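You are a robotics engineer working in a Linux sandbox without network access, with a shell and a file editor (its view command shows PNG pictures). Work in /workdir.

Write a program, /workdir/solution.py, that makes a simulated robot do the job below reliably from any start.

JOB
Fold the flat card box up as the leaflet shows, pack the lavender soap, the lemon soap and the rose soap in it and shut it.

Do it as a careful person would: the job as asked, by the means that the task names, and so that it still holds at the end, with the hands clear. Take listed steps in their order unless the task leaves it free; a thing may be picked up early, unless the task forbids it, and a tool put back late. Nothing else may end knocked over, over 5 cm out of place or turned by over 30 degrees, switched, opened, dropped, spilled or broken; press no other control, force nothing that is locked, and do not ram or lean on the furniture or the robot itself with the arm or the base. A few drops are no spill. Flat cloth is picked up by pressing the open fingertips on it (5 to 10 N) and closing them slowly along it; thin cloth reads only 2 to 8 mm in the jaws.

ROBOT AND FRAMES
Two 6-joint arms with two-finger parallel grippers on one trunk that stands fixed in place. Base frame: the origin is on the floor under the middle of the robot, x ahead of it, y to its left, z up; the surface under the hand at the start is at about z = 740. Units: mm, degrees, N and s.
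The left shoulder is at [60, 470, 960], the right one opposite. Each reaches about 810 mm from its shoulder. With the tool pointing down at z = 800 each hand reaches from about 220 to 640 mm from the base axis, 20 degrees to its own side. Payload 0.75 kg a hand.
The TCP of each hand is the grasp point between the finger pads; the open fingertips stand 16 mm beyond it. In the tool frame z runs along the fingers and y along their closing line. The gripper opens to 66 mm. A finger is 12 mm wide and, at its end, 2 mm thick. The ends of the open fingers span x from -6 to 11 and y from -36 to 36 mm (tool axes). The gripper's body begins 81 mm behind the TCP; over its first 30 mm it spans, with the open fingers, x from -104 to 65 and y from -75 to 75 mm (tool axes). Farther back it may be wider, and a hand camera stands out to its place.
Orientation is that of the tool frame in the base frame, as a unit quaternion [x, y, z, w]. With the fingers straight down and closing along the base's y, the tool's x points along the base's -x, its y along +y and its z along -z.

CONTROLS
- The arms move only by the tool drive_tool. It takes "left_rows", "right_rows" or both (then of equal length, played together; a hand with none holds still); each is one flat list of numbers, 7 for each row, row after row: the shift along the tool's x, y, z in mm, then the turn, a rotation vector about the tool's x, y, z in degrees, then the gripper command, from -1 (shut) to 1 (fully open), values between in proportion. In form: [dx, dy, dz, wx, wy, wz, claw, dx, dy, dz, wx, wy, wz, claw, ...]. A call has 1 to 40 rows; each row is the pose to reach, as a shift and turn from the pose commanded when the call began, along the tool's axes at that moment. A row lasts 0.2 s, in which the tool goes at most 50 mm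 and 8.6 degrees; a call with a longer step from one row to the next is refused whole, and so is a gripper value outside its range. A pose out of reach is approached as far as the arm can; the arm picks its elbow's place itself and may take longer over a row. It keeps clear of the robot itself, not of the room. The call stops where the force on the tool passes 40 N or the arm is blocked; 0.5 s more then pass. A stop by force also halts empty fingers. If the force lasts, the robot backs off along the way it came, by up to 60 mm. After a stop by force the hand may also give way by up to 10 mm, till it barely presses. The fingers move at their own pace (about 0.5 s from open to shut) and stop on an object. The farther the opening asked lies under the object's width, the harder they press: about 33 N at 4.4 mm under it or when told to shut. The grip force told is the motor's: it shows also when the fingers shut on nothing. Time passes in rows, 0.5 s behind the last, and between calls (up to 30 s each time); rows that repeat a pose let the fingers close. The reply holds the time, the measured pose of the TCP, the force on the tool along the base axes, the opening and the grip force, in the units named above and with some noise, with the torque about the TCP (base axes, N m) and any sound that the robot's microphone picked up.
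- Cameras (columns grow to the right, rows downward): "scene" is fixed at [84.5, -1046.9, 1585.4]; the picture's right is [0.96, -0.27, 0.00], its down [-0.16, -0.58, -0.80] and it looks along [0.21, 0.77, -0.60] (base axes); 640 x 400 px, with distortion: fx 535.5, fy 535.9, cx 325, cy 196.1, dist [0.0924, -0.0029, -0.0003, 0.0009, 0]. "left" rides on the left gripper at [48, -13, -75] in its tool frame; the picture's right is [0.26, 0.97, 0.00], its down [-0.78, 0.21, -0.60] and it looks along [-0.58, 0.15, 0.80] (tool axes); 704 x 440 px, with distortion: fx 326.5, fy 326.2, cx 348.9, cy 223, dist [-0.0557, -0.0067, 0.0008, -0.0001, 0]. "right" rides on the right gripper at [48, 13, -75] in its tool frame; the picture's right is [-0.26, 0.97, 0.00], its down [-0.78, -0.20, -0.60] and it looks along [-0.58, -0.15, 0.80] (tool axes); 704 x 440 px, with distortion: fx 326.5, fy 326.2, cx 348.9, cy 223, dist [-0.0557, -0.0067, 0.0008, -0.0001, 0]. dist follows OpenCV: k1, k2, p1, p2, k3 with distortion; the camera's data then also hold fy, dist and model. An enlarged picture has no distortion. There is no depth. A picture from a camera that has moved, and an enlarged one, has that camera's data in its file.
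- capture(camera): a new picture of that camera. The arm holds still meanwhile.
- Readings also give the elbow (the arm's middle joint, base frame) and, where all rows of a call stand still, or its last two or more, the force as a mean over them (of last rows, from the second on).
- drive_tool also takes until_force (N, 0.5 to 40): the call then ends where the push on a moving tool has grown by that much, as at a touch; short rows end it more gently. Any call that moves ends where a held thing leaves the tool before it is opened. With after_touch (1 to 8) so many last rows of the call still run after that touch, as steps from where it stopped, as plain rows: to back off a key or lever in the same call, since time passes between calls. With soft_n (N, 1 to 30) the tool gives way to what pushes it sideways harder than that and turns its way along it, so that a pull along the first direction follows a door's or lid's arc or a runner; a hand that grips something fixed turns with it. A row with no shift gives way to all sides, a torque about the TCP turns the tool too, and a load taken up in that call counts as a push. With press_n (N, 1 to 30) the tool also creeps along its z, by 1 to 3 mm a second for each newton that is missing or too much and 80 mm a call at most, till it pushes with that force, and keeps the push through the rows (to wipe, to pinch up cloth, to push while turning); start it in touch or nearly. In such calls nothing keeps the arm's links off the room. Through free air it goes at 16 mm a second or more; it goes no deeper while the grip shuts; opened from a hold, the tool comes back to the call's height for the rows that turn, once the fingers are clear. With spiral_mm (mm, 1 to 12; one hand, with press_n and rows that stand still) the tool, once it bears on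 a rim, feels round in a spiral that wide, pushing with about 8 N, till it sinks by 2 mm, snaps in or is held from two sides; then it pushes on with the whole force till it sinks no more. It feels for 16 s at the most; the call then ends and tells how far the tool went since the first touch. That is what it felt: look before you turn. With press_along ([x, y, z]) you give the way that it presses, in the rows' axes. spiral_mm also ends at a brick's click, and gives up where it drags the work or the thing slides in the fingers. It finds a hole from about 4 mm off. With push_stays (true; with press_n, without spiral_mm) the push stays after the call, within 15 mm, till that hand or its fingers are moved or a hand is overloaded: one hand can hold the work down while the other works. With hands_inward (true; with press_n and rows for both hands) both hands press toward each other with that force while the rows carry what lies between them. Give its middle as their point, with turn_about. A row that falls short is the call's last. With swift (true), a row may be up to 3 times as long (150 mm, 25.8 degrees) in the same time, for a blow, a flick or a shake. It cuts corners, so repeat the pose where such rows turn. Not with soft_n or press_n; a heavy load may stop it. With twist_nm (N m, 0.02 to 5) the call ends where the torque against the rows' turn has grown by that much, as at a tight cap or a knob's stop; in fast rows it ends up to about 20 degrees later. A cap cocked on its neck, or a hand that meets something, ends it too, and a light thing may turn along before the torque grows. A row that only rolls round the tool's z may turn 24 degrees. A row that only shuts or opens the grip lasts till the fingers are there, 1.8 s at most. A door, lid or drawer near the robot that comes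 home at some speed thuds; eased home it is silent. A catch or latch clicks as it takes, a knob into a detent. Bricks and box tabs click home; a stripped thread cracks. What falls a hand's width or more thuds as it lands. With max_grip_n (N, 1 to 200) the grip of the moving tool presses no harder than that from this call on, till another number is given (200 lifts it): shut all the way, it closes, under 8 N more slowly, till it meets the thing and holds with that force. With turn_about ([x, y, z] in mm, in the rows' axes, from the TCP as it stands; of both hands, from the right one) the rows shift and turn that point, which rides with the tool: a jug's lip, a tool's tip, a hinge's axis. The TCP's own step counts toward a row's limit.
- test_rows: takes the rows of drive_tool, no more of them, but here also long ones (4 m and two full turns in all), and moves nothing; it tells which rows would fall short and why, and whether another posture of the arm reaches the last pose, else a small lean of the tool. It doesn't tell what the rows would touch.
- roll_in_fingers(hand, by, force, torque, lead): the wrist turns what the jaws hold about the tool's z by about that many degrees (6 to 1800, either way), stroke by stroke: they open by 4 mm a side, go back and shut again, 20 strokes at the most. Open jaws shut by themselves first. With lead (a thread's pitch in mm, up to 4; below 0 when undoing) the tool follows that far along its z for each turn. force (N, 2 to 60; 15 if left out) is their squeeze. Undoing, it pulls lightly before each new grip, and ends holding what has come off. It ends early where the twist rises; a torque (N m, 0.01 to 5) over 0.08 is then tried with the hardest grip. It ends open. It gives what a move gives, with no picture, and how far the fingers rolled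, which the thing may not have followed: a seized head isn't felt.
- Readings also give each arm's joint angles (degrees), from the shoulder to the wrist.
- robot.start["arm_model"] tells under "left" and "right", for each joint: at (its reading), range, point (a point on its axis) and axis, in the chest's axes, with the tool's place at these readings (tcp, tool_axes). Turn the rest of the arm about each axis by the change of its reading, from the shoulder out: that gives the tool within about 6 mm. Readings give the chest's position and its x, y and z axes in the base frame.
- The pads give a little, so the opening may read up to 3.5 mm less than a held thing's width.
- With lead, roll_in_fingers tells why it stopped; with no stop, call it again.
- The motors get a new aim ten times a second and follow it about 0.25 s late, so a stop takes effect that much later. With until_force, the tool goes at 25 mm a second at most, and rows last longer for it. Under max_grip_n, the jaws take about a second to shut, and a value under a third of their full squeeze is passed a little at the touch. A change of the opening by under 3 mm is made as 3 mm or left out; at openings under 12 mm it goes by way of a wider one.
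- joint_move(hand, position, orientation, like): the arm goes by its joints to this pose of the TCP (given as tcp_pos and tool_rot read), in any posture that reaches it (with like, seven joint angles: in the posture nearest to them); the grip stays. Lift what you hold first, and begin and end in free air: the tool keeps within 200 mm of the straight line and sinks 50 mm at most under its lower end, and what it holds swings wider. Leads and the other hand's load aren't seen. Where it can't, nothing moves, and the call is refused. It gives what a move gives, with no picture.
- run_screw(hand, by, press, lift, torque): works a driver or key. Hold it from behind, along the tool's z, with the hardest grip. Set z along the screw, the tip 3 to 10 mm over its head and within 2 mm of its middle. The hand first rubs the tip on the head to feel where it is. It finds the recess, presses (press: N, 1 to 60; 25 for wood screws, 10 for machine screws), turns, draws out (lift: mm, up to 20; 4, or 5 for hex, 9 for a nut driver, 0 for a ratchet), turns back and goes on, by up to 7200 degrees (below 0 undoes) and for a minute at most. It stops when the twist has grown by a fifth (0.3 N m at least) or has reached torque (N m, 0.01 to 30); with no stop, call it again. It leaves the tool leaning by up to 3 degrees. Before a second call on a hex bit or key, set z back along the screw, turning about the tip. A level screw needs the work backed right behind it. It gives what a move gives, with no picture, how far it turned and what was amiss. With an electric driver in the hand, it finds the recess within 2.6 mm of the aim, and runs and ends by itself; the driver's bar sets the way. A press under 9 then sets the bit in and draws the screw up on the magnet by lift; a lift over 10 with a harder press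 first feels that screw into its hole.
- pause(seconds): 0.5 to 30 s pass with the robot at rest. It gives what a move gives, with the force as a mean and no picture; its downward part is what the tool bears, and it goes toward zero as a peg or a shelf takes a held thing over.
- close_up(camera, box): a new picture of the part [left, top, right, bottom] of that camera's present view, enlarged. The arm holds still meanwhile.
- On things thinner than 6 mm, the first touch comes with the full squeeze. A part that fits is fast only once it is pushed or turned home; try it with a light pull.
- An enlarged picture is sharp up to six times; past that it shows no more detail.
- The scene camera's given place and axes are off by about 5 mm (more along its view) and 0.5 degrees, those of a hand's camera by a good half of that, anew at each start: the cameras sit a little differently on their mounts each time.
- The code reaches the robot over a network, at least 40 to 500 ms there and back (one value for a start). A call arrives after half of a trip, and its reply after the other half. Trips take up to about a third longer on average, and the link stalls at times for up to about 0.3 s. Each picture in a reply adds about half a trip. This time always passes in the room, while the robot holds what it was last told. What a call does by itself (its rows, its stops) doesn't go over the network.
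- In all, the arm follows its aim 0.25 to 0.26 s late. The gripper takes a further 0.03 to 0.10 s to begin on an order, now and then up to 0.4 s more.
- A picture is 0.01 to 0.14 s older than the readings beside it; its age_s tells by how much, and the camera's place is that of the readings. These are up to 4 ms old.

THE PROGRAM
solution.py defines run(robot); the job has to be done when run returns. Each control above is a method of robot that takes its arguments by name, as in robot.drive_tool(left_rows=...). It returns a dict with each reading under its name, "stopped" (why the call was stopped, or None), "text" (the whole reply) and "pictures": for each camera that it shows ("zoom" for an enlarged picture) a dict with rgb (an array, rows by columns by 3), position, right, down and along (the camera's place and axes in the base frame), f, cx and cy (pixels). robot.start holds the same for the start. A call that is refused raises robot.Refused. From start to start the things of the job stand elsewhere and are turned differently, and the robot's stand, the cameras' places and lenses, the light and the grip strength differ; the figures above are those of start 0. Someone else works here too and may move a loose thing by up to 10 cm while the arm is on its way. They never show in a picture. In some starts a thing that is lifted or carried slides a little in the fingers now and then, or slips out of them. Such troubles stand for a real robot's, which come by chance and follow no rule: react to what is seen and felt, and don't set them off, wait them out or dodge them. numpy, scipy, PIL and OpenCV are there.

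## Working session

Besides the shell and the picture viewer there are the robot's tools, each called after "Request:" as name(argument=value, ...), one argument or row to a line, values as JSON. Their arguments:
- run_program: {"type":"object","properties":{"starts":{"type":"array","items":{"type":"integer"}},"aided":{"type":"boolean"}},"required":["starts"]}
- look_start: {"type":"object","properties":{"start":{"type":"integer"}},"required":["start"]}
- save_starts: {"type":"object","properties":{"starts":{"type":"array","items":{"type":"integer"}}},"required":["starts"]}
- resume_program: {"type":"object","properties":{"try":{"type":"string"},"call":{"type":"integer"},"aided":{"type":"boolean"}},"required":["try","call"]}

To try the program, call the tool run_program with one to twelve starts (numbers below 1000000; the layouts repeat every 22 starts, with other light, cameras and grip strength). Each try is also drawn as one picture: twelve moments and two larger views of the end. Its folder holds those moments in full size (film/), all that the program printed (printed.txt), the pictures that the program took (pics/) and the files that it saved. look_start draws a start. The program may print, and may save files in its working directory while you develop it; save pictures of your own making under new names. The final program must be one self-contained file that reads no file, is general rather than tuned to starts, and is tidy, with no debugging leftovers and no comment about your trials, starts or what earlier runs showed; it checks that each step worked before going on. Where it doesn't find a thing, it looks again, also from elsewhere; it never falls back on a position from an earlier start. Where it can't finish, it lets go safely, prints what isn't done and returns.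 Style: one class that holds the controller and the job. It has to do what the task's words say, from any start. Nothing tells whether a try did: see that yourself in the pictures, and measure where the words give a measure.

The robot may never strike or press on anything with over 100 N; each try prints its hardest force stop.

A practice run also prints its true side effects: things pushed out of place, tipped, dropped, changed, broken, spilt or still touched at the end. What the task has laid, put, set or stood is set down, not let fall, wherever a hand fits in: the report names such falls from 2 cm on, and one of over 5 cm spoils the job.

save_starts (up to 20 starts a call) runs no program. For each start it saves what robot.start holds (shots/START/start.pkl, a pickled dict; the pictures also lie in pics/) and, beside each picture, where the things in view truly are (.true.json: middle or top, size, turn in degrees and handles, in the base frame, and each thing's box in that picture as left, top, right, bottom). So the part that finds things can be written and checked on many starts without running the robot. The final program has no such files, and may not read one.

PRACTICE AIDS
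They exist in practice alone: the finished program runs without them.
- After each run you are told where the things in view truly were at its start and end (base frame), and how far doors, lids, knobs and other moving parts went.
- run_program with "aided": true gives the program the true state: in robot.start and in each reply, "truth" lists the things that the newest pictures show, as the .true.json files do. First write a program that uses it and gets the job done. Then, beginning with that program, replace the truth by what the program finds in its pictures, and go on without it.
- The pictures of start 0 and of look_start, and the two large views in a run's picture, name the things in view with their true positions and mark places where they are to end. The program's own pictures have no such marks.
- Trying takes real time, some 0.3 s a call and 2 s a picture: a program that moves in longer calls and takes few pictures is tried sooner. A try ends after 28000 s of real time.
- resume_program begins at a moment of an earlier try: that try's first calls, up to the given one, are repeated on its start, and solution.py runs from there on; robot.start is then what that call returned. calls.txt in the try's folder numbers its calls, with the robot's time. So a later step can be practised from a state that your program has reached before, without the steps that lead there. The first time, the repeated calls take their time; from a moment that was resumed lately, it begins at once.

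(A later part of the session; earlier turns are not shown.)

```bash
cd /workdir; ls; wc -l src/*.py
```

```text
__pycache__
body.py
build.sh
cal1.pkl
cal1.py
cal2.py
cal3.py
cal4.py
cal5.py
ctl.py
dev.py
devj.py
dry.py
dryjob.py
ed.py
exp.py
exp_front.py
exp_shut.py
feas.py
flat.py
fmap.py
kfit.py
kin.py
last.sh
old_drag.txt
old_flap.txt
ov.py
pics
r.sh
runs
shots
soapt.py
sol.py
solution.py
src
src_before_job
start0
sumr.py
tools.py
v
  228 src/1_geo.py
  308 src/2_ctl.py
  245 src/3_vis.py
  266 src/4_plan.py
  163 src/5_fold.py
   84 src/6_move.py
  185 src/7_pack.py
   31 src/8_shut.py
  125 src/9_job.py
 1635 total
```

```bash
cd /workdir; cat src/1_geo.py src/2_ctl.py
```

```text
"""Folds a flat card box as its leaflet shows, packs three soaps in it and shuts it.

Poses are 4 x 4 matrices in mm, angles are in degrees. The box's own frame lies under the middle
of its floor, with y toward the front wall and z up.
"""
import heapq
import re
from collections import namedtuple
from contextlib import suppress
from functools import partial
from itertools import product

import cv2
import numpy as np
from scipy.ndimage import distance_transform_edt, map_coordinates
from scipy.optimize import least_squares
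from scipy.spatial.transform import Rotation


def rotation(axis, degrees):
    c, s = np.cos(np.radians(degrees)), np.sin(np.radians(degrees))
    i, j = (axis + 1) % 3, (axis + 2) % 3
    m = np.zeros(np.shape(degrees) + (4, 4))
    m[..., 3, 3] = m[..., axis, axis] = 1
    m[..., i, i] = m[..., j, j] = c
    m[..., j, i], m[..., i, j] = s, -s
    return m


def rx(degrees):
    return rotation(0, degrees)


def ry(degrees):
    return rotation(1, degrees)


def rz(degrees):
    return rotation(2, degrees)


def shift(x, y, z):
    m = np.eye(4)
    m[:3, 3] = x, y, z
    return m


inv = np.linalg.inv


def apply(pose, points):
    return np.asarray(points, float) @ np.swapaxes(pose[..., :3, :3], -1, -2) + (
        pose[..., None, :3, 3] if np.ndim(points) > 1 else pose[..., :3, 3])


def unit(v):
    return v / (np.linalg.norm(v, axis=-1, keepdims=True) + 1e-9)


def to_vector(pose):
    """A pose as shift and rotation vector."""
    return np.r_[pose[:3, 3], Rotation.from_matrix(pose[:3, :3]).as_rotvec(degrees=True)]


def to_pose(vector):
    pose = shift(*vector[:3])
    pose[:3, :3] = cv2.Rodrigues(np.radians(vector[3:6]))[0]
    return pose


def blend(a, b, t):
    return a @ to_pose(t * to_vector(inv(a) @ b))


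def heading(v):
    return np.degrees(np.arctan2(v[..., 1], v[..., 0]))


def pointing(azimuth, tilt, roll):
    """The tool's orientation when it points down, tilted toward an azimuth."""
    return rz(azimuth) @ ry(180 - tilt) @ rz(roll)


def distance_map(blocked):
    """Each square's distance from the blocked ones, below zero among them."""
    return (distance_transform_edt(~blocked) - distance_transform_edt(blocked)) * CELL


# The arms.
HANDS = ('left', 'right')
OTHER = {'left': 'right', 'right': 'left'}
SIGN = {'left': -1, 'right': 1}
SHOULDER = {'left': np.array([60, 470, 960.]), 'right': np.array([60, -470, 960.])}
UPPER_ARM, FOREARM, WRIST = (59.55, 0, 300), 300, 199.7
JOINT_MIN = np.array([-175, -104, 2, -175, -105, -175.])
JOINT_MAX = np.array([175, 70, 178, 175, 126, 175.])
JOINT_FRICTION = np.array([.23, .75, .55, .2, .2, .4])      # degrees by which a joint trails
JOINT_STIFFNESS = np.array([1.33, 4.3, 3.7, 1.05, 1.25, .5])  # N m per degree
PLATE_FRONT, PLATE_BOTTOM, PLATE_TOP = 171, 773, 833        # the plate that carries the arms
TIP = np.array([2.5, 0, 16.])                               # between the fingertips, tool frame
OPEN = 66.

# Spheres (x, y, z, radius) that fill a finger and the rest of a hand, in the tool frame.
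FINGER = np.array([(2.5, 1.5, 12, 4), (-.5, 3.5, 5, 4.5), (5.5, 3.5, 5, 4.5), (-3, 6, -5, 6), (7, 6, -5, 6),
                   (-6, 9, -16, 8), (9, 9, -16, 8), (-10, 12, -28, 10), (12, 12, -28, 10),
                   (-14, 15, -42, 12), (15, 15, -42, 12), (-17, 16, -58, 13), (17, 16, -58, 13)])
PALM = np.array([(x, y, -90, 18) for x in (-7, 7) for y in (-61, -37, -12, 12, 37, 61)]
                + [(55, -13, -86, 18), (55, 13, -86, 18), (32, 0, -103, 22), (-92, 0, -118, 35),
                   (-52, 0, -122, 24), (-4, -14, -115, 33), (-4, 14, -115, 33)])
CUFF = np.array([(0, 0, z, 38) for z in (-152, -180, -205)])
FINGERS = np.stack([FINGER, FINGER * [1, -1, 1, 1]], 1).reshape(-1, 4)
SLEEVE = np.array([(0, 0, z, 36) for z in range(0, FOREARM, 45)])      # in the forearm's frame
ARM = np.array([(0, 0, 190, 42), (0, 0, 245, 42), (0, 0, 300, 42)])     # in the upper arm's frame
RADII = np.vstack([FINGERS, PALM, CUFF, SLEEVE, ARM])[:, 3]

# The table, and a map of it in small squares.
TABLE, TALLEST, CELL = 740., 280., 5.
MAP = np.stack(np.meshgrid(np.arange(-100, 900, CELL), np.arange(-800, 800, CELL), TABLE, indexing='ij'), -1)[:, :, 0]

# The card: each panel with its parent, its hinge's middle, the heading from the hinge to the
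# panel's far edge, and its outline, all as they lie in the flat blank.
CARD = 3.
Panel = namedtuple('Panel', 'parent hinge heading outline')


def both_halves(half):
    return half + [(-x, y) for x, y in reversed(half)]


def mirrored_pair(name, parent, hinge, head, outline):
    return {name + end: Panel(parent and parent.replace('*', end), (s * hinge[0], hinge[1]),
                              90 + s * (head - 90), [(s * x, y) for x, y in outline[::s]])
            for end, s in (('+', 1), ('-', -1))}


PANELS = {
    'floor': Panel(None, (0, 0), 0, both_halves([(91.5, -96.5), (91.5, 96.5)])),
    **mirrored_pair('side', 'floor', (91.5, 0), 0, [(91.5, -93), (139.2, -93), (139.2, 93), (91.5, 93)]),
    **mirrored_pair('front ear', 'side*', (115, 93), 90,
                    [(94.3, 93), (137.3, 93), (137.3, 133.3), (127.2, 153.2), (94.3, 153.2)]),
    **mirrored_pair('back ear', 'side*', (115, -93.5), -90,
                    [(94.3, -148), (127.3, -148), (137.3, -128), (137.3, -93), (94.3, -93)]),
    'front wall': Panel('floor', (0, 96.5), 90, both_halves([(92.5, 96.5), (92.5, 144.5)])),
    'wall top': Panel('front wall', (0, 144.5), 90, both_halves([(88.7, 144.5), (88.5, 151.5)])),
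    'inner wall': Panel('wall top', (0, 151.5), 90, both_halves([
        (88.4, 151.5), (85.9, 197.3), (67.7, 197.3), (66, 200.3), (34, 200.3), (32.3, 197.3)])),
    'back wall': Panel('floor', (0, -96.5), -90, both_halves([(91.3, -145), (91.3, -96.5)])),
    'lid': Panel('back wall', (0, -145), -90, both_halves([(87.5, -327), (87.5, -145)])),
    **mirrored_pair('wing', 'lid', (87.3, -240), 0,
                    [(87.5, -319.8), (126.7, -304.8), (126.7, -194.5), (121.8, -184), (116.1, -174),
                     (110, -165), (103, -157.2), (95, -151.9), (87.5, -150.3)]),
    'flap': Panel('lid', (0, -327), -90, both_halves([(70.3, -366.6), (81.5, -327)])),
}
NAMES = list(PANELS)
# A hinge's frame has x toward the panel's far edge and y along the crease.
HINGE = {n: shift(*p.hinge, CARD / 2) @ rz(p.heading) for n, p in PANELS.items()}
LOCAL = {n: apply(inv(HINGE[n]), [(x, y, CARD / 2) for x, y in p.outline]) for n, p in PANELS.items()}
LENGTH = {n: LOCAL[n][:, 0].max() for n in NAMES}
EXTENT = np.array([[LOCAL[n].min(0), LOCAL[n].max(0)] for n in NAMES])
LINK = {n: inv(HINGE[p.parent]) @ HINGE[n] for n, p in PANELS.items() if p.parent}
# Panels that hang on one another, and how much each crease bends while the first stays below ELASTIC degrees.
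CHAINS = {'front wall': {'front wall': 1, 'wall top': .9, 'inner wall': .85},
          'back wall': {'back wall': 1, 'lid': .85, 'flap': .2}}
SIDES, WINGS, FRONT = ['side+', 'side-'], ['wing+', 'wing-'], list(CHAINS['front wall'])
EARS = ['front ear+', 'front ear-', 'back ear+', 'back ear-']
LID = ['back wall', 'lid', *WINGS, 'flap']
ELASTIC = 12.
INNER_EDGE = 45.8       # the inner wall's length beside its tabs
SINGLE, DOUBLE = (1, 6), (6.5, 12.5)    # the jaws' opening on one panel and on the rolled front wall
FLOOR_SPOTS = list(product(range(-60, 61, 30), repeat=2))
FLAT_SPOTS = FLOOR_SPOTS + list(product(range(-60, 61, 30), (-120, 120, 165)))


def rim_samples():
    """Points along the panels' edges: panel number, point, direction along the edge and out of it."""
    found = []
    for number, name in enumerate(NAMES):
        for a, b in zip(LOCAL[name], np.roll(LOCAL[name], -1, 0)):
            along = unit(b - a)
            found += [(number, a + along * t, along, np.cross(along, [0, 0, 1]))
                      for t in np.arange(2.5, np.linalg.norm(b - a) - 2, 4)]
    return [np.array(column) for column in zip(*found)]


RIM_PANEL, RIM_POINT, RIM_ALONG, RIM_OUT = rim_samples()

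# The soaps: their size, the board's thickness, and the hue of their ends against their white band,
# as a heading in the plane of red over green and blue over green.
SOAP, BOARD, LIFT = np.array([75, 46, 22.]), 10., 65.
SLOTS = [shift(x, y, CARD + SOAP[2]) @ rz(turn) for x, y, turn in (
    (35, -46, 90), (-35, -46, 90), (0, 34, 0), (-35, 40, 90), (35, 40, 90), (0, 40, 90), (0, -46, 90), (0, -40, 0))]
HUES = {'lavender': 59, 'lemon': -85, 'rose': 12}

# A picture without distortion, its camera, and its pixels sorted by colour.
View = namedtuple('View', 'rgb lens pose warmth table card')
# A waypoint: the tool's pose, the opening, and the force that the fingertips are to exert.
Way = namedtuple('Way', 'pose gap force', defaults=[(0., 0., 0.)])
# A waypoint in the box's frame, with its speed (none: a rest), the hinges' angles there, the
# direction in which a lag is to be made up by more force, the limit of the jaws' squeeze, the angle
# by which the other hand tips the box forward meanwhile, whether that hand still holds the box, and
# the range in which the jaws' opening has to lie.
Key = namedtuple('Key', 'pose gap force speed angles track squeeze tip held grip',
                 defaults=[(0., 0., 0.), 60., {}, None, 200., 0., True, None])
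# A step: its optional lists of keys, each with the spots to hold the floor at (none: the box is held
# by a wall), the panels that move, and the hinges whose angles are in doubt if it fails.
Step = namedtuple('Step', 'options moving hinges')
# One way of doing a step: the working hand and its keys, and how the other hand holds the card.
Plan = namedtuple('Plan', 'margin hand keys hold pinch hinges', defaults=[0., None, None, None, False, ()])
UP = np.array([0, 0, 1.])


def tip_at(point, orientation, gap=0., finger=0):
    """The tool's pose that puts one fingertip (+1 or -1), or the spot between them, at a point."""
    pose = orientation.copy()
    pose[..., :3, 3] = point - orientation[..., :3, :3] @ (TIP + [0, finger * gap / 2, 0])
    return pose


# Ways to grip a soap, tilted along it and leaning across it, and how awkward each is.
GRIPS, GRIP_EFFORTS = map(np.array, zip(*[
    (rz(end) @ tip_at([0, 0, 6.5 + abs(lean) / 4 - SOAP[2]], rx(lean) @ pointing(0, tilt, flip)), tilt + 3 * abs(lean))
    for tilt, lean, end, flip in product((0, 14, 25, 34), (0, 7, -7, 13, -13), (0, 180), (0, 180))]))


class Trouble(Exception):
    """A step could not be made as planned."""


class BoxPacker:
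    """The controller of the two arms and the job."""

    def __init__(self, robot):
        self.robot = robot
        self.joints = {}                                    # as read
        self.clicks = 0                                     # heard so far
        self.read(robot.start)
        self.offset = {h: np.zeros(6) for h in HANDS}       # true joint angles less those read
        self.mount0 = {h: inv(self.fk(h, self.joints[h])) @ self.camera_pose(robot.start['pictures'][h])
                       for h in HANDS}
        self.mount = dict(self.mount0)
        self.optics = {h: (self.lens(robot.start['pictures'][h]), robot.start['pictures'][h]['rgb'].shape[1::-1])
                       for h in HANDS}
        self.aim = dict(self.joints)                        # where the joints are wanted
        self.commanded = {h: self.fk(h, self.joints[h]) for h in HANDS}
        self.unsure = set()                                 # hands whose commanded pose a stop has changed
        self.slip = {h: np.zeros(6) for h in HANDS}         # which way each joint moved last
        self.gap = {h: OPEN for h in HANDS}
        self.force = {h: np.zeros(3) for h in HANDS}
        self.holding = {}                                   # the poses in which hands hold the card
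        self.pinching = dict.fromkeys(HANDS, False)         # whether they do so by a wall
        self.box = shift(0, 0, TABLE)
        self.angles = dict.fromkeys(NAMES, 0.)
        self.watched = False                                # whether it was seen since it was last free or worked on
        self.folded = set()                                 # the ears and wings that are done
        self.doubtful = ()                                  # the hinges that are being worked on
        self.top = self.room = self.tall = None             # maps of the distance from the table's edge and things on it
        self.lean = np.zeros(3)                             # how far the leaflet recedes for each mm of height
        self.soaps = {}                                     # the poses of their tops, as last seen
        self.packed = {}                                    # the same in the box's frame, once they lie in it
        self.order = list(HUES)
        self.random = np.random.default_rng(0)

    # ------------------------------------------------------------------ kinematics

    @staticmethod
    def links(hand, q):
        """The frames of the six joints and of the tool."""
        s = SIGN[hand]
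        frames = [shift(*SHOULDER[hand]) @ rz(s * q[..., 0])]
        for step in (ry(q[..., 1]), shift(*UPPER_ARM) @ ry(q[..., 2]), shift(0, 0, FOREARM) @ rz(s * q[..., 3]),
                     ry(q[..., 4]), rz(s * q[..., 5]), shift(0, 0, WRIST)):
            frames.append(frames[-1] @ step)
        return frames

    def fk(self, hand, q):
        return self.links(hand, q)[-1]

    @staticmethod
    def ik(hand, pose):
        """Joint angles with the elbow up and the wrist bent down; NaN where out of reach."""
        s, upper = SIGN[hand], np.linalg.norm(UPPER_ARM)
        wrist = pose[..., :3, 3] - pose[..., :3, 2] * WRIST - SHOULDER[hand]
        cos = ((wrist ** 2).sum(-1) - upper ** 2 - FOREARM ** 2) / (2 * upper * FOREARM)
        bend = np.arccos(np.where(abs(cos) <= 1, cos, np.nan))
        crank = np.arctan2(UPPER_ARM[0], UPPER_ARM[2])
        q2 = np.degrees(np.arctan2(np.hypot(wrist[..., 0], wrist[..., 1]), wrist[..., 2]) - crank
                        - np.arctan2(FOREARM * np.sin(bend), upper + FOREARM * np.cos(bend)))
        q3 = np.degrees(bend + crank)
        w = ry(-q2 - q3) @ rz(-heading(wrist)) @ pose
        return np.stack([s * heading(wrist), q2, q3, s * heading(w[..., :2, 2]),
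                         np.degrees(np.arccos(np.clip(w[..., 2, 2], -1, 1))),
                         s * heading(w[..., 2, :2] * [-1, 1])], -1)

    def yielding(self, hand, q, force):
        """How far the soft joints give under a force that the fingertips exert."""
        frames, s = self.links(hand, q), SIGN[hand]
        axes = np.stack([k * f[..., :3, i] for f, i, k in zip(frames, (2, 1, 1, 2, 1, 2), (s, 1, 1, s, 1, s))], -2)
        arms = apply(frames[-1], TIP)[..., None, :] - np.stack([f[..., :3, 3] for f in frames[:6]], -2)
        return (np.cross(axes, arms) * np.asarray(force)[..., None, :]).sum(-1) / 1000 / JOINT_STIFFNESS

    @staticmethod
    def sag(q):
        return np.array([0, -.43 - np.sin(np.radians(q[1] + 11.2)), -.55, 0, 0, 0])

    def tool(self, hand):
        """Where the tool truly is."""
        return self.fk(hand, self.joints[hand] + self.offset[hand])

    def wanted(self, hand):
        return self.aim[hand] + self.offset[hand]

    # ------------------------------------------------------------------ driving the arms

    def read(self, reply):
        self.reply = reply
        self.clicks += reply.get('heard', '').count('click')
        for hand in HANDS:
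            coarse = np.delete(np.array(reply[hand + '_joint angles'], float), 2)
            pose = shift(*reply[hand + '_tcp_pos'])
            pose[:3, :3] = Rotation.from_quat(reply[hand + '_tool_rot']).as_matrix()
            fine = self.ik(hand, pose)
            self.joints[hand] = fine if abs(fine - coarse).max() < 1 else coarse

    def settle(self, hand, q):
        """Commands true joint angles outright, so that the commanded pose is known again."""
        q = q - self.offset[hand]
        pose = self.fk(hand, q + self.sag(q))
        self.read(self.robot.joint_move(hand=hand, position=list(pose[:3, 3]), like=list(np.insert(q, 2, 0)),
                                        orientation=list(Rotation.from_matrix(pose[:3, :3]).as_quat())))
        self.commanded[hand], self.aim[hand], self.force[hand] = pose, q, np.zeros(3)
        self.slip[hand] = np.clip((q - self.joints[hand]) / JOINT_FRICTION, -1, 1)
        self.unsure.discard(hand)

    def move(self, paths, speed=60., turn=30., **options):
        """Moves each hand in straight lines through its waypoints, all hands in step."""
        now = {h: Way(self.fk(h, self.wanted(h)), self.gap[h], self.force[h]) for h in paths}
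        rows = []
        for k in range(max(map(len, paths.values()))):
            goal = {h: path[min(k, len(path) - 1)] for h, path in paths.items()}
            steps = 1
            for h in paths:
                d = to_vector(inv(now[h].pose) @ goal[h].pose)
                steps = max(steps, 5 * np.linalg.norm(d[:3]) / speed, 5 * np.linalg.norm(d[3:]) / turn,
                            abs(goal[h].gap - now[h].gap) / 20,
                            np.linalg.norm(np.subtract(goal[h].force, now[h].force)) / 2.5)
            for t in np.linspace(0, 1, int(np.ceil(steps - .01)) + 1)[1:]:
                rows.append({h: (self.ik(h, blend(now[h].pose, goal[h].pose, t)),
                                 now[h].gap + t * (goal[h].gap - now[h].gap),
                                 now[h].force + t * np.subtract(goal[h].force, now[h].force)) for h in paths})
            now = goal
        self.play(rows, **options)

    def play(self, rows, **options):
        """Drives through rows of (true joint angles, opening, force), making up for sag, friction and give."""
        hands = list(rows[0])
        if not all(((q > JOINT_MIN) & (q < JOINT_MAX)).all() for row in rows for q, _, _ in row.values()):
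            raise Trouble('a move is out of reach')
        goals = []
        for row in rows:
            goals.append({})
            for h, (true, self.gap[h], self.force[h]) in row.items():
                q = true - self.offset[h]
                self.slip[h] = np.clip(self.slip[h] + (q - self.aim[h]) / .08, -1, 1)
                self.aim[h] = q
                goals[-1][h] = self.fk(h, q + self.sag(q) + JOINT_FRICTION * self.slip[h]
                                       + self.yielding(h, true, self.force[h])), self.gap[h]
        while goals:
            goals = self.drive(goals, options)

    def drive(self, goals, options):
        """Sends as many rows of (commanded pose, opening) as one call takes, and returns the others."""
        hands, last, rows = list(goals[0]), self.commanded, []
        for goal in goals:
            d = np.array([to_vector(inv(last[h]) @ goal[h][0]) for h in hands])
            parts = int(max(np.linalg.norm(d[:, :3], axis=1).max() / 48, np.linalg.norm(d[:, 3:], axis=1).max() / 8.3))
            rows += [{h: (blend(last[h], goal[h][0], t), goal[h][1]) for h in hands}
                     for t in np.linspace(0, 1, parts + 2)[1:]]
            last = {h: goal[h][0] for h in hands}
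        flat = {h + '_rows': [round(float(v), 4) for row in rows[:40] for v in
                              (*to_vector(inv(self.commanded[h]) @ row[h][0]), np.clip(2 * row[h][1] / OPEN - 1, -1, 1))]
                for h in hands}
        self.read(self.robot.drive_tool(**flat, **options))
        why = self.reply['stopped'] or next((v for k, v in self.reply.items() if 'out of reach' in k), None)
        if not why:
            self.commanded.update({h: rows[:40][-1][h][0] for h in hands})
            return rows[40:]
        self.commanded.update({h: self.fk(h, self.joints[h] + .7 * self.sag(self.joints[h])) for h in hands})
        self.unsure.update(hands)
        if slipped := re.search(r'row (\d+).*left the tool', why):
            return rows[int(slipped[1]):] or rows[-1:]
        for h in hands:
            self.aim[h], self.force[h] = self.joints[h], np.zeros(3)
        raise Trouble(why)

    # ------------------------------------------------------------------ keeping clear

    def panel_frames(self, box=None, **angles):
        """Each panel's frame: its hinge's frame, turned with the panel."""
        angles = {**self.angles, **angles}
        frames = {'floor': (self.box if box is None else box) @ HINGE['floor']}
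        for name in NAMES[1:]:
            frames[name] = frames[PANELS[name].parent] @ LINK[name] @ ry(-angles[name])
        return frames

    def spheres(self, hand, q, gap):
        """Centres and radii of spheres that fill an arm: fingers, palm, then the links."""
        frames = self.links(hand, q)
        own = np.vstack([FINGERS, PALM, CUFF])
        spread = np.zeros((len(own), 3))
        spread[:len(FINGERS), 1] = np.sign(FINGERS[:, 1]) / 2
        centres = apply(frames[-1], own[:, :3] + spread * np.asarray(gap)[..., None, None])
        return np.concatenate([centres, apply(frames[2], SLEEVE[:, :3]), apply(frames[1], ARM[:, :3])], -2), RADII

    def off_robot(self, hand, q):
        """How far an arm keeps from the robot's plate and its own shoulder, truly and as the robot reckons."""
        centres, radii = self.spheres(hand, np.array([q, q - self.offset[hand]]), OPEN)
        ahead = centres[..., 0] - PLATE_FRONT
        above = np.maximum(centres[..., 2] - PLATE_TOP, PLATE_BOTTOM - centres[..., 2])
        plate = np.hypot(np.maximum(ahead, 0), np.maximum(above, 0)) + np.minimum(np.maximum(ahead, above), 0)
        plate[1] -= 4
        shoulder = np.linalg.norm(centres - np.clip(centres, SHOULDER[hand] - 130 * UP, SHOULDER[hand]), axis=-1) - 90
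        return (np.minimum(plate, shoulder) - radii).min((0, -1))

    def clearance(self, hand, q, gap, panels=None, tips=0):
        """How far an arm keeps from the robot, the table, things on it and the given panels.

        So many spheres at the fingers' ends may touch the table and the panels."""
        centres, radii = self.spheres(hand, q, gap)
        height = centres[..., 2] - self.box[2, 3]
        room = np.max([self.lookup(self.tall, centres), self.lookup(self.tall, centres - height[..., None] * self.lean),
                       height - TALLEST], axis=0)
        room[..., tips:] = np.minimum(room, height)[..., tips:]
        for pose in self.soaps.values():
            room[..., tips:] = np.minimum(room, self.off_soap(pose, centres))[..., tips:]
        for name, frame in (panels or {}).items():
            local, (low, high) = apply(inv(frame), centres[..., tips:, :]), EXTENT[NAMES.index(name)]
            room[..., tips:] = np.minimum(room[..., tips:], np.linalg.norm(
                local - np.clip(local, low, high), axis=-1) - CARD / 2)
        return np.minimum((room - radii).min(-1), self.off_robot(hand, q))

    @staticmethod
    def off_soap(top, points):
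        return np.linalg.norm(np.maximum(abs(apply(inv(top), points) + SOAP[2] / 2 * UP) - SOAP / 2, 0), axis=-1)

    @staticmethod
    def between(a, b, links_only=False):
        """The room between the spheres of two arms."""
        a, b = a.astype(np.float32), b.astype(np.float32)
        square = (a ** 2).sum(-1)[..., None] + (b ** 2).sum(-1)[..., None, :] - 2 * a @ np.swapaxes(b, -1, -2)
        room = np.sqrt(np.maximum(square, 0)) - (RADII + RADII[:, None]).astype(np.float32)
        if links_only:
            room[..., :len(FINGERS) + len(PALM), :len(FINGERS) + len(PALM)] = np.inf
        return room.min((-1, -2))

    def apart(self, hand, q, gap):
        """How far an arm keeps from the other one."""
        other = OTHER[hand]
        return self.between(self.spheres(hand, q, gap)[0], self.spheres(other, self.wanted(other), self.gap[other])[0])

    @staticmethod
    def ease(q):
        """How far joint angles keep from their limits and from awkward postures, scaled to compare with mm."""
        low, high = np.array([-120, -90, 26, -140, 14, -172]), np.array([120, 68, 172, 140, 122, 172])
        return np.nan_to_num((np.minimum(q - low, high - q) * [2, 4, 1.5, 1, 1.2, 2]).min(-1), nan=-99)

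    def travel(self, hand, way):
        """Takes a free hand to a waypoint by a path in joint space that touches nothing."""
        if hand in self.unsure:
            self.settle(hand, self.wanted(hand))
        panels, start, goal = self.panel_frames(), self.wanted(hand), self.ik(hand, way.pose)

        def room(q, gap):
            return np.minimum(self.clearance(hand, q, gap, panels), self.apart(hand, q, gap))

        if self.gap[hand] != way.gap and room(start, way.gap) < min(12, room(start, self.gap[hand]) - 1):
            gap = self.gap[hand]
        else:
            gap = way.gap
        ends = room(np.array([start, goal]), gap) - 3
        nodes = [start, goal, self.ik(hand, self.park_pose(hand))]
        for q, rise in product((start, goal), (50, 110, 200)):
            nodes.append(self.ik(hand, shift(0, 0, rise) @ self.fk(hand, q)))
        nodes = np.array(nodes)
        nodes = np.vstack([nodes, nodes[self.random.integers(len(nodes), size=120)]
                           + self.random.normal(size=(120, 6)) * [15, 15, 15, 15, 15, 50]])
        usable = (self.ease(nodes) > 0) & (room(nodes, gap) > 20)
        usable[:2] = True
        nodes = nodes[usable]

        def free(a, b):
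            q = np.linspace(nodes[a], nodes[b], int(abs(nodes[a] - nodes[b]).max() / 2) + 3)
            middles = self.fk(hand, q)[:, :3, 3]
            needed = np.min([end + np.linalg.norm(middles - self.fk(hand, nodes[i])[:3, 3], axis=1) / 8
                             for i, end in enumerate(ends)], axis=0)
            return (room(q, gap) > np.minimum(needed, 20)).all()

        def length(a, b):
            return np.linalg.norm((nodes[a] - nodes[b]) * [2, 2, 1.5, 1, 1, 1]) + 10

        queue, seen = [(0., 0., [0])], set()
        while queue:
            _, cost, path = heapq.heappop(queue)
            if path[-1] in seen or len(path) > 1 and not free(*path[-2:]):
                continue
            if path[-1] == 1:
                break
            seen.add(path[-1])
            for n in set(range(len(nodes))) - seen:
                more = cost + length(path[-1], n)
                heapq.heappush(queue, (more + length(n, 1), more, path + [n]))
        else:
            raise Trouble(f'the {hand} hand finds no free path')
        rows = []
        for a, b in zip(nodes[path], nodes[path[1:]]):
            poses = self.fk(hand, np.linspace(a, b, 11))
            d = np.array([to_vector(step) for step in inv(poses[:-1]) @ poses[1:]])
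            steps = max(np.linalg.norm(d[:, :3], axis=1).max() / 4.2, np.linalg.norm(d[:, 3:], axis=1).max() / .75)
            rows += [*np.linspace(a, b, int(steps) + 2)[1:], b]
        self.play([{hand: (q, gap, np.zeros(3))} for q in rows] + [{hand: (goal, way.gap, np.zeros(3))}])

    @staticmethod
    def park_pose(hand):
        return shift(340, -440 * SIGN[hand], 1060) @ pointing(10 * SIGN[hand], 0, 0)

    def park(self, *hands):
        """Takes hands out of the way, the higher one first."""
        for hand in sorted(hands, key=lambda hand: -self.tool(hand)[2, 3]):
            if abs(self.wanted(hand) - self.ik(hand, self.park_pose(hand))).max() > 1:
                self.travel(hand, Way(self.park_pose(hand), self.gap[hand]))

    @staticmethod
    def lookup(grid, points):
        """A map's values under points."""
        index = np.moveaxis(np.nan_to_num(points[..., :2] - MAP[0, 0, :2]), -1, 0) / CELL
        return map_coordinates(grid, index, order=1, mode='nearest')
```

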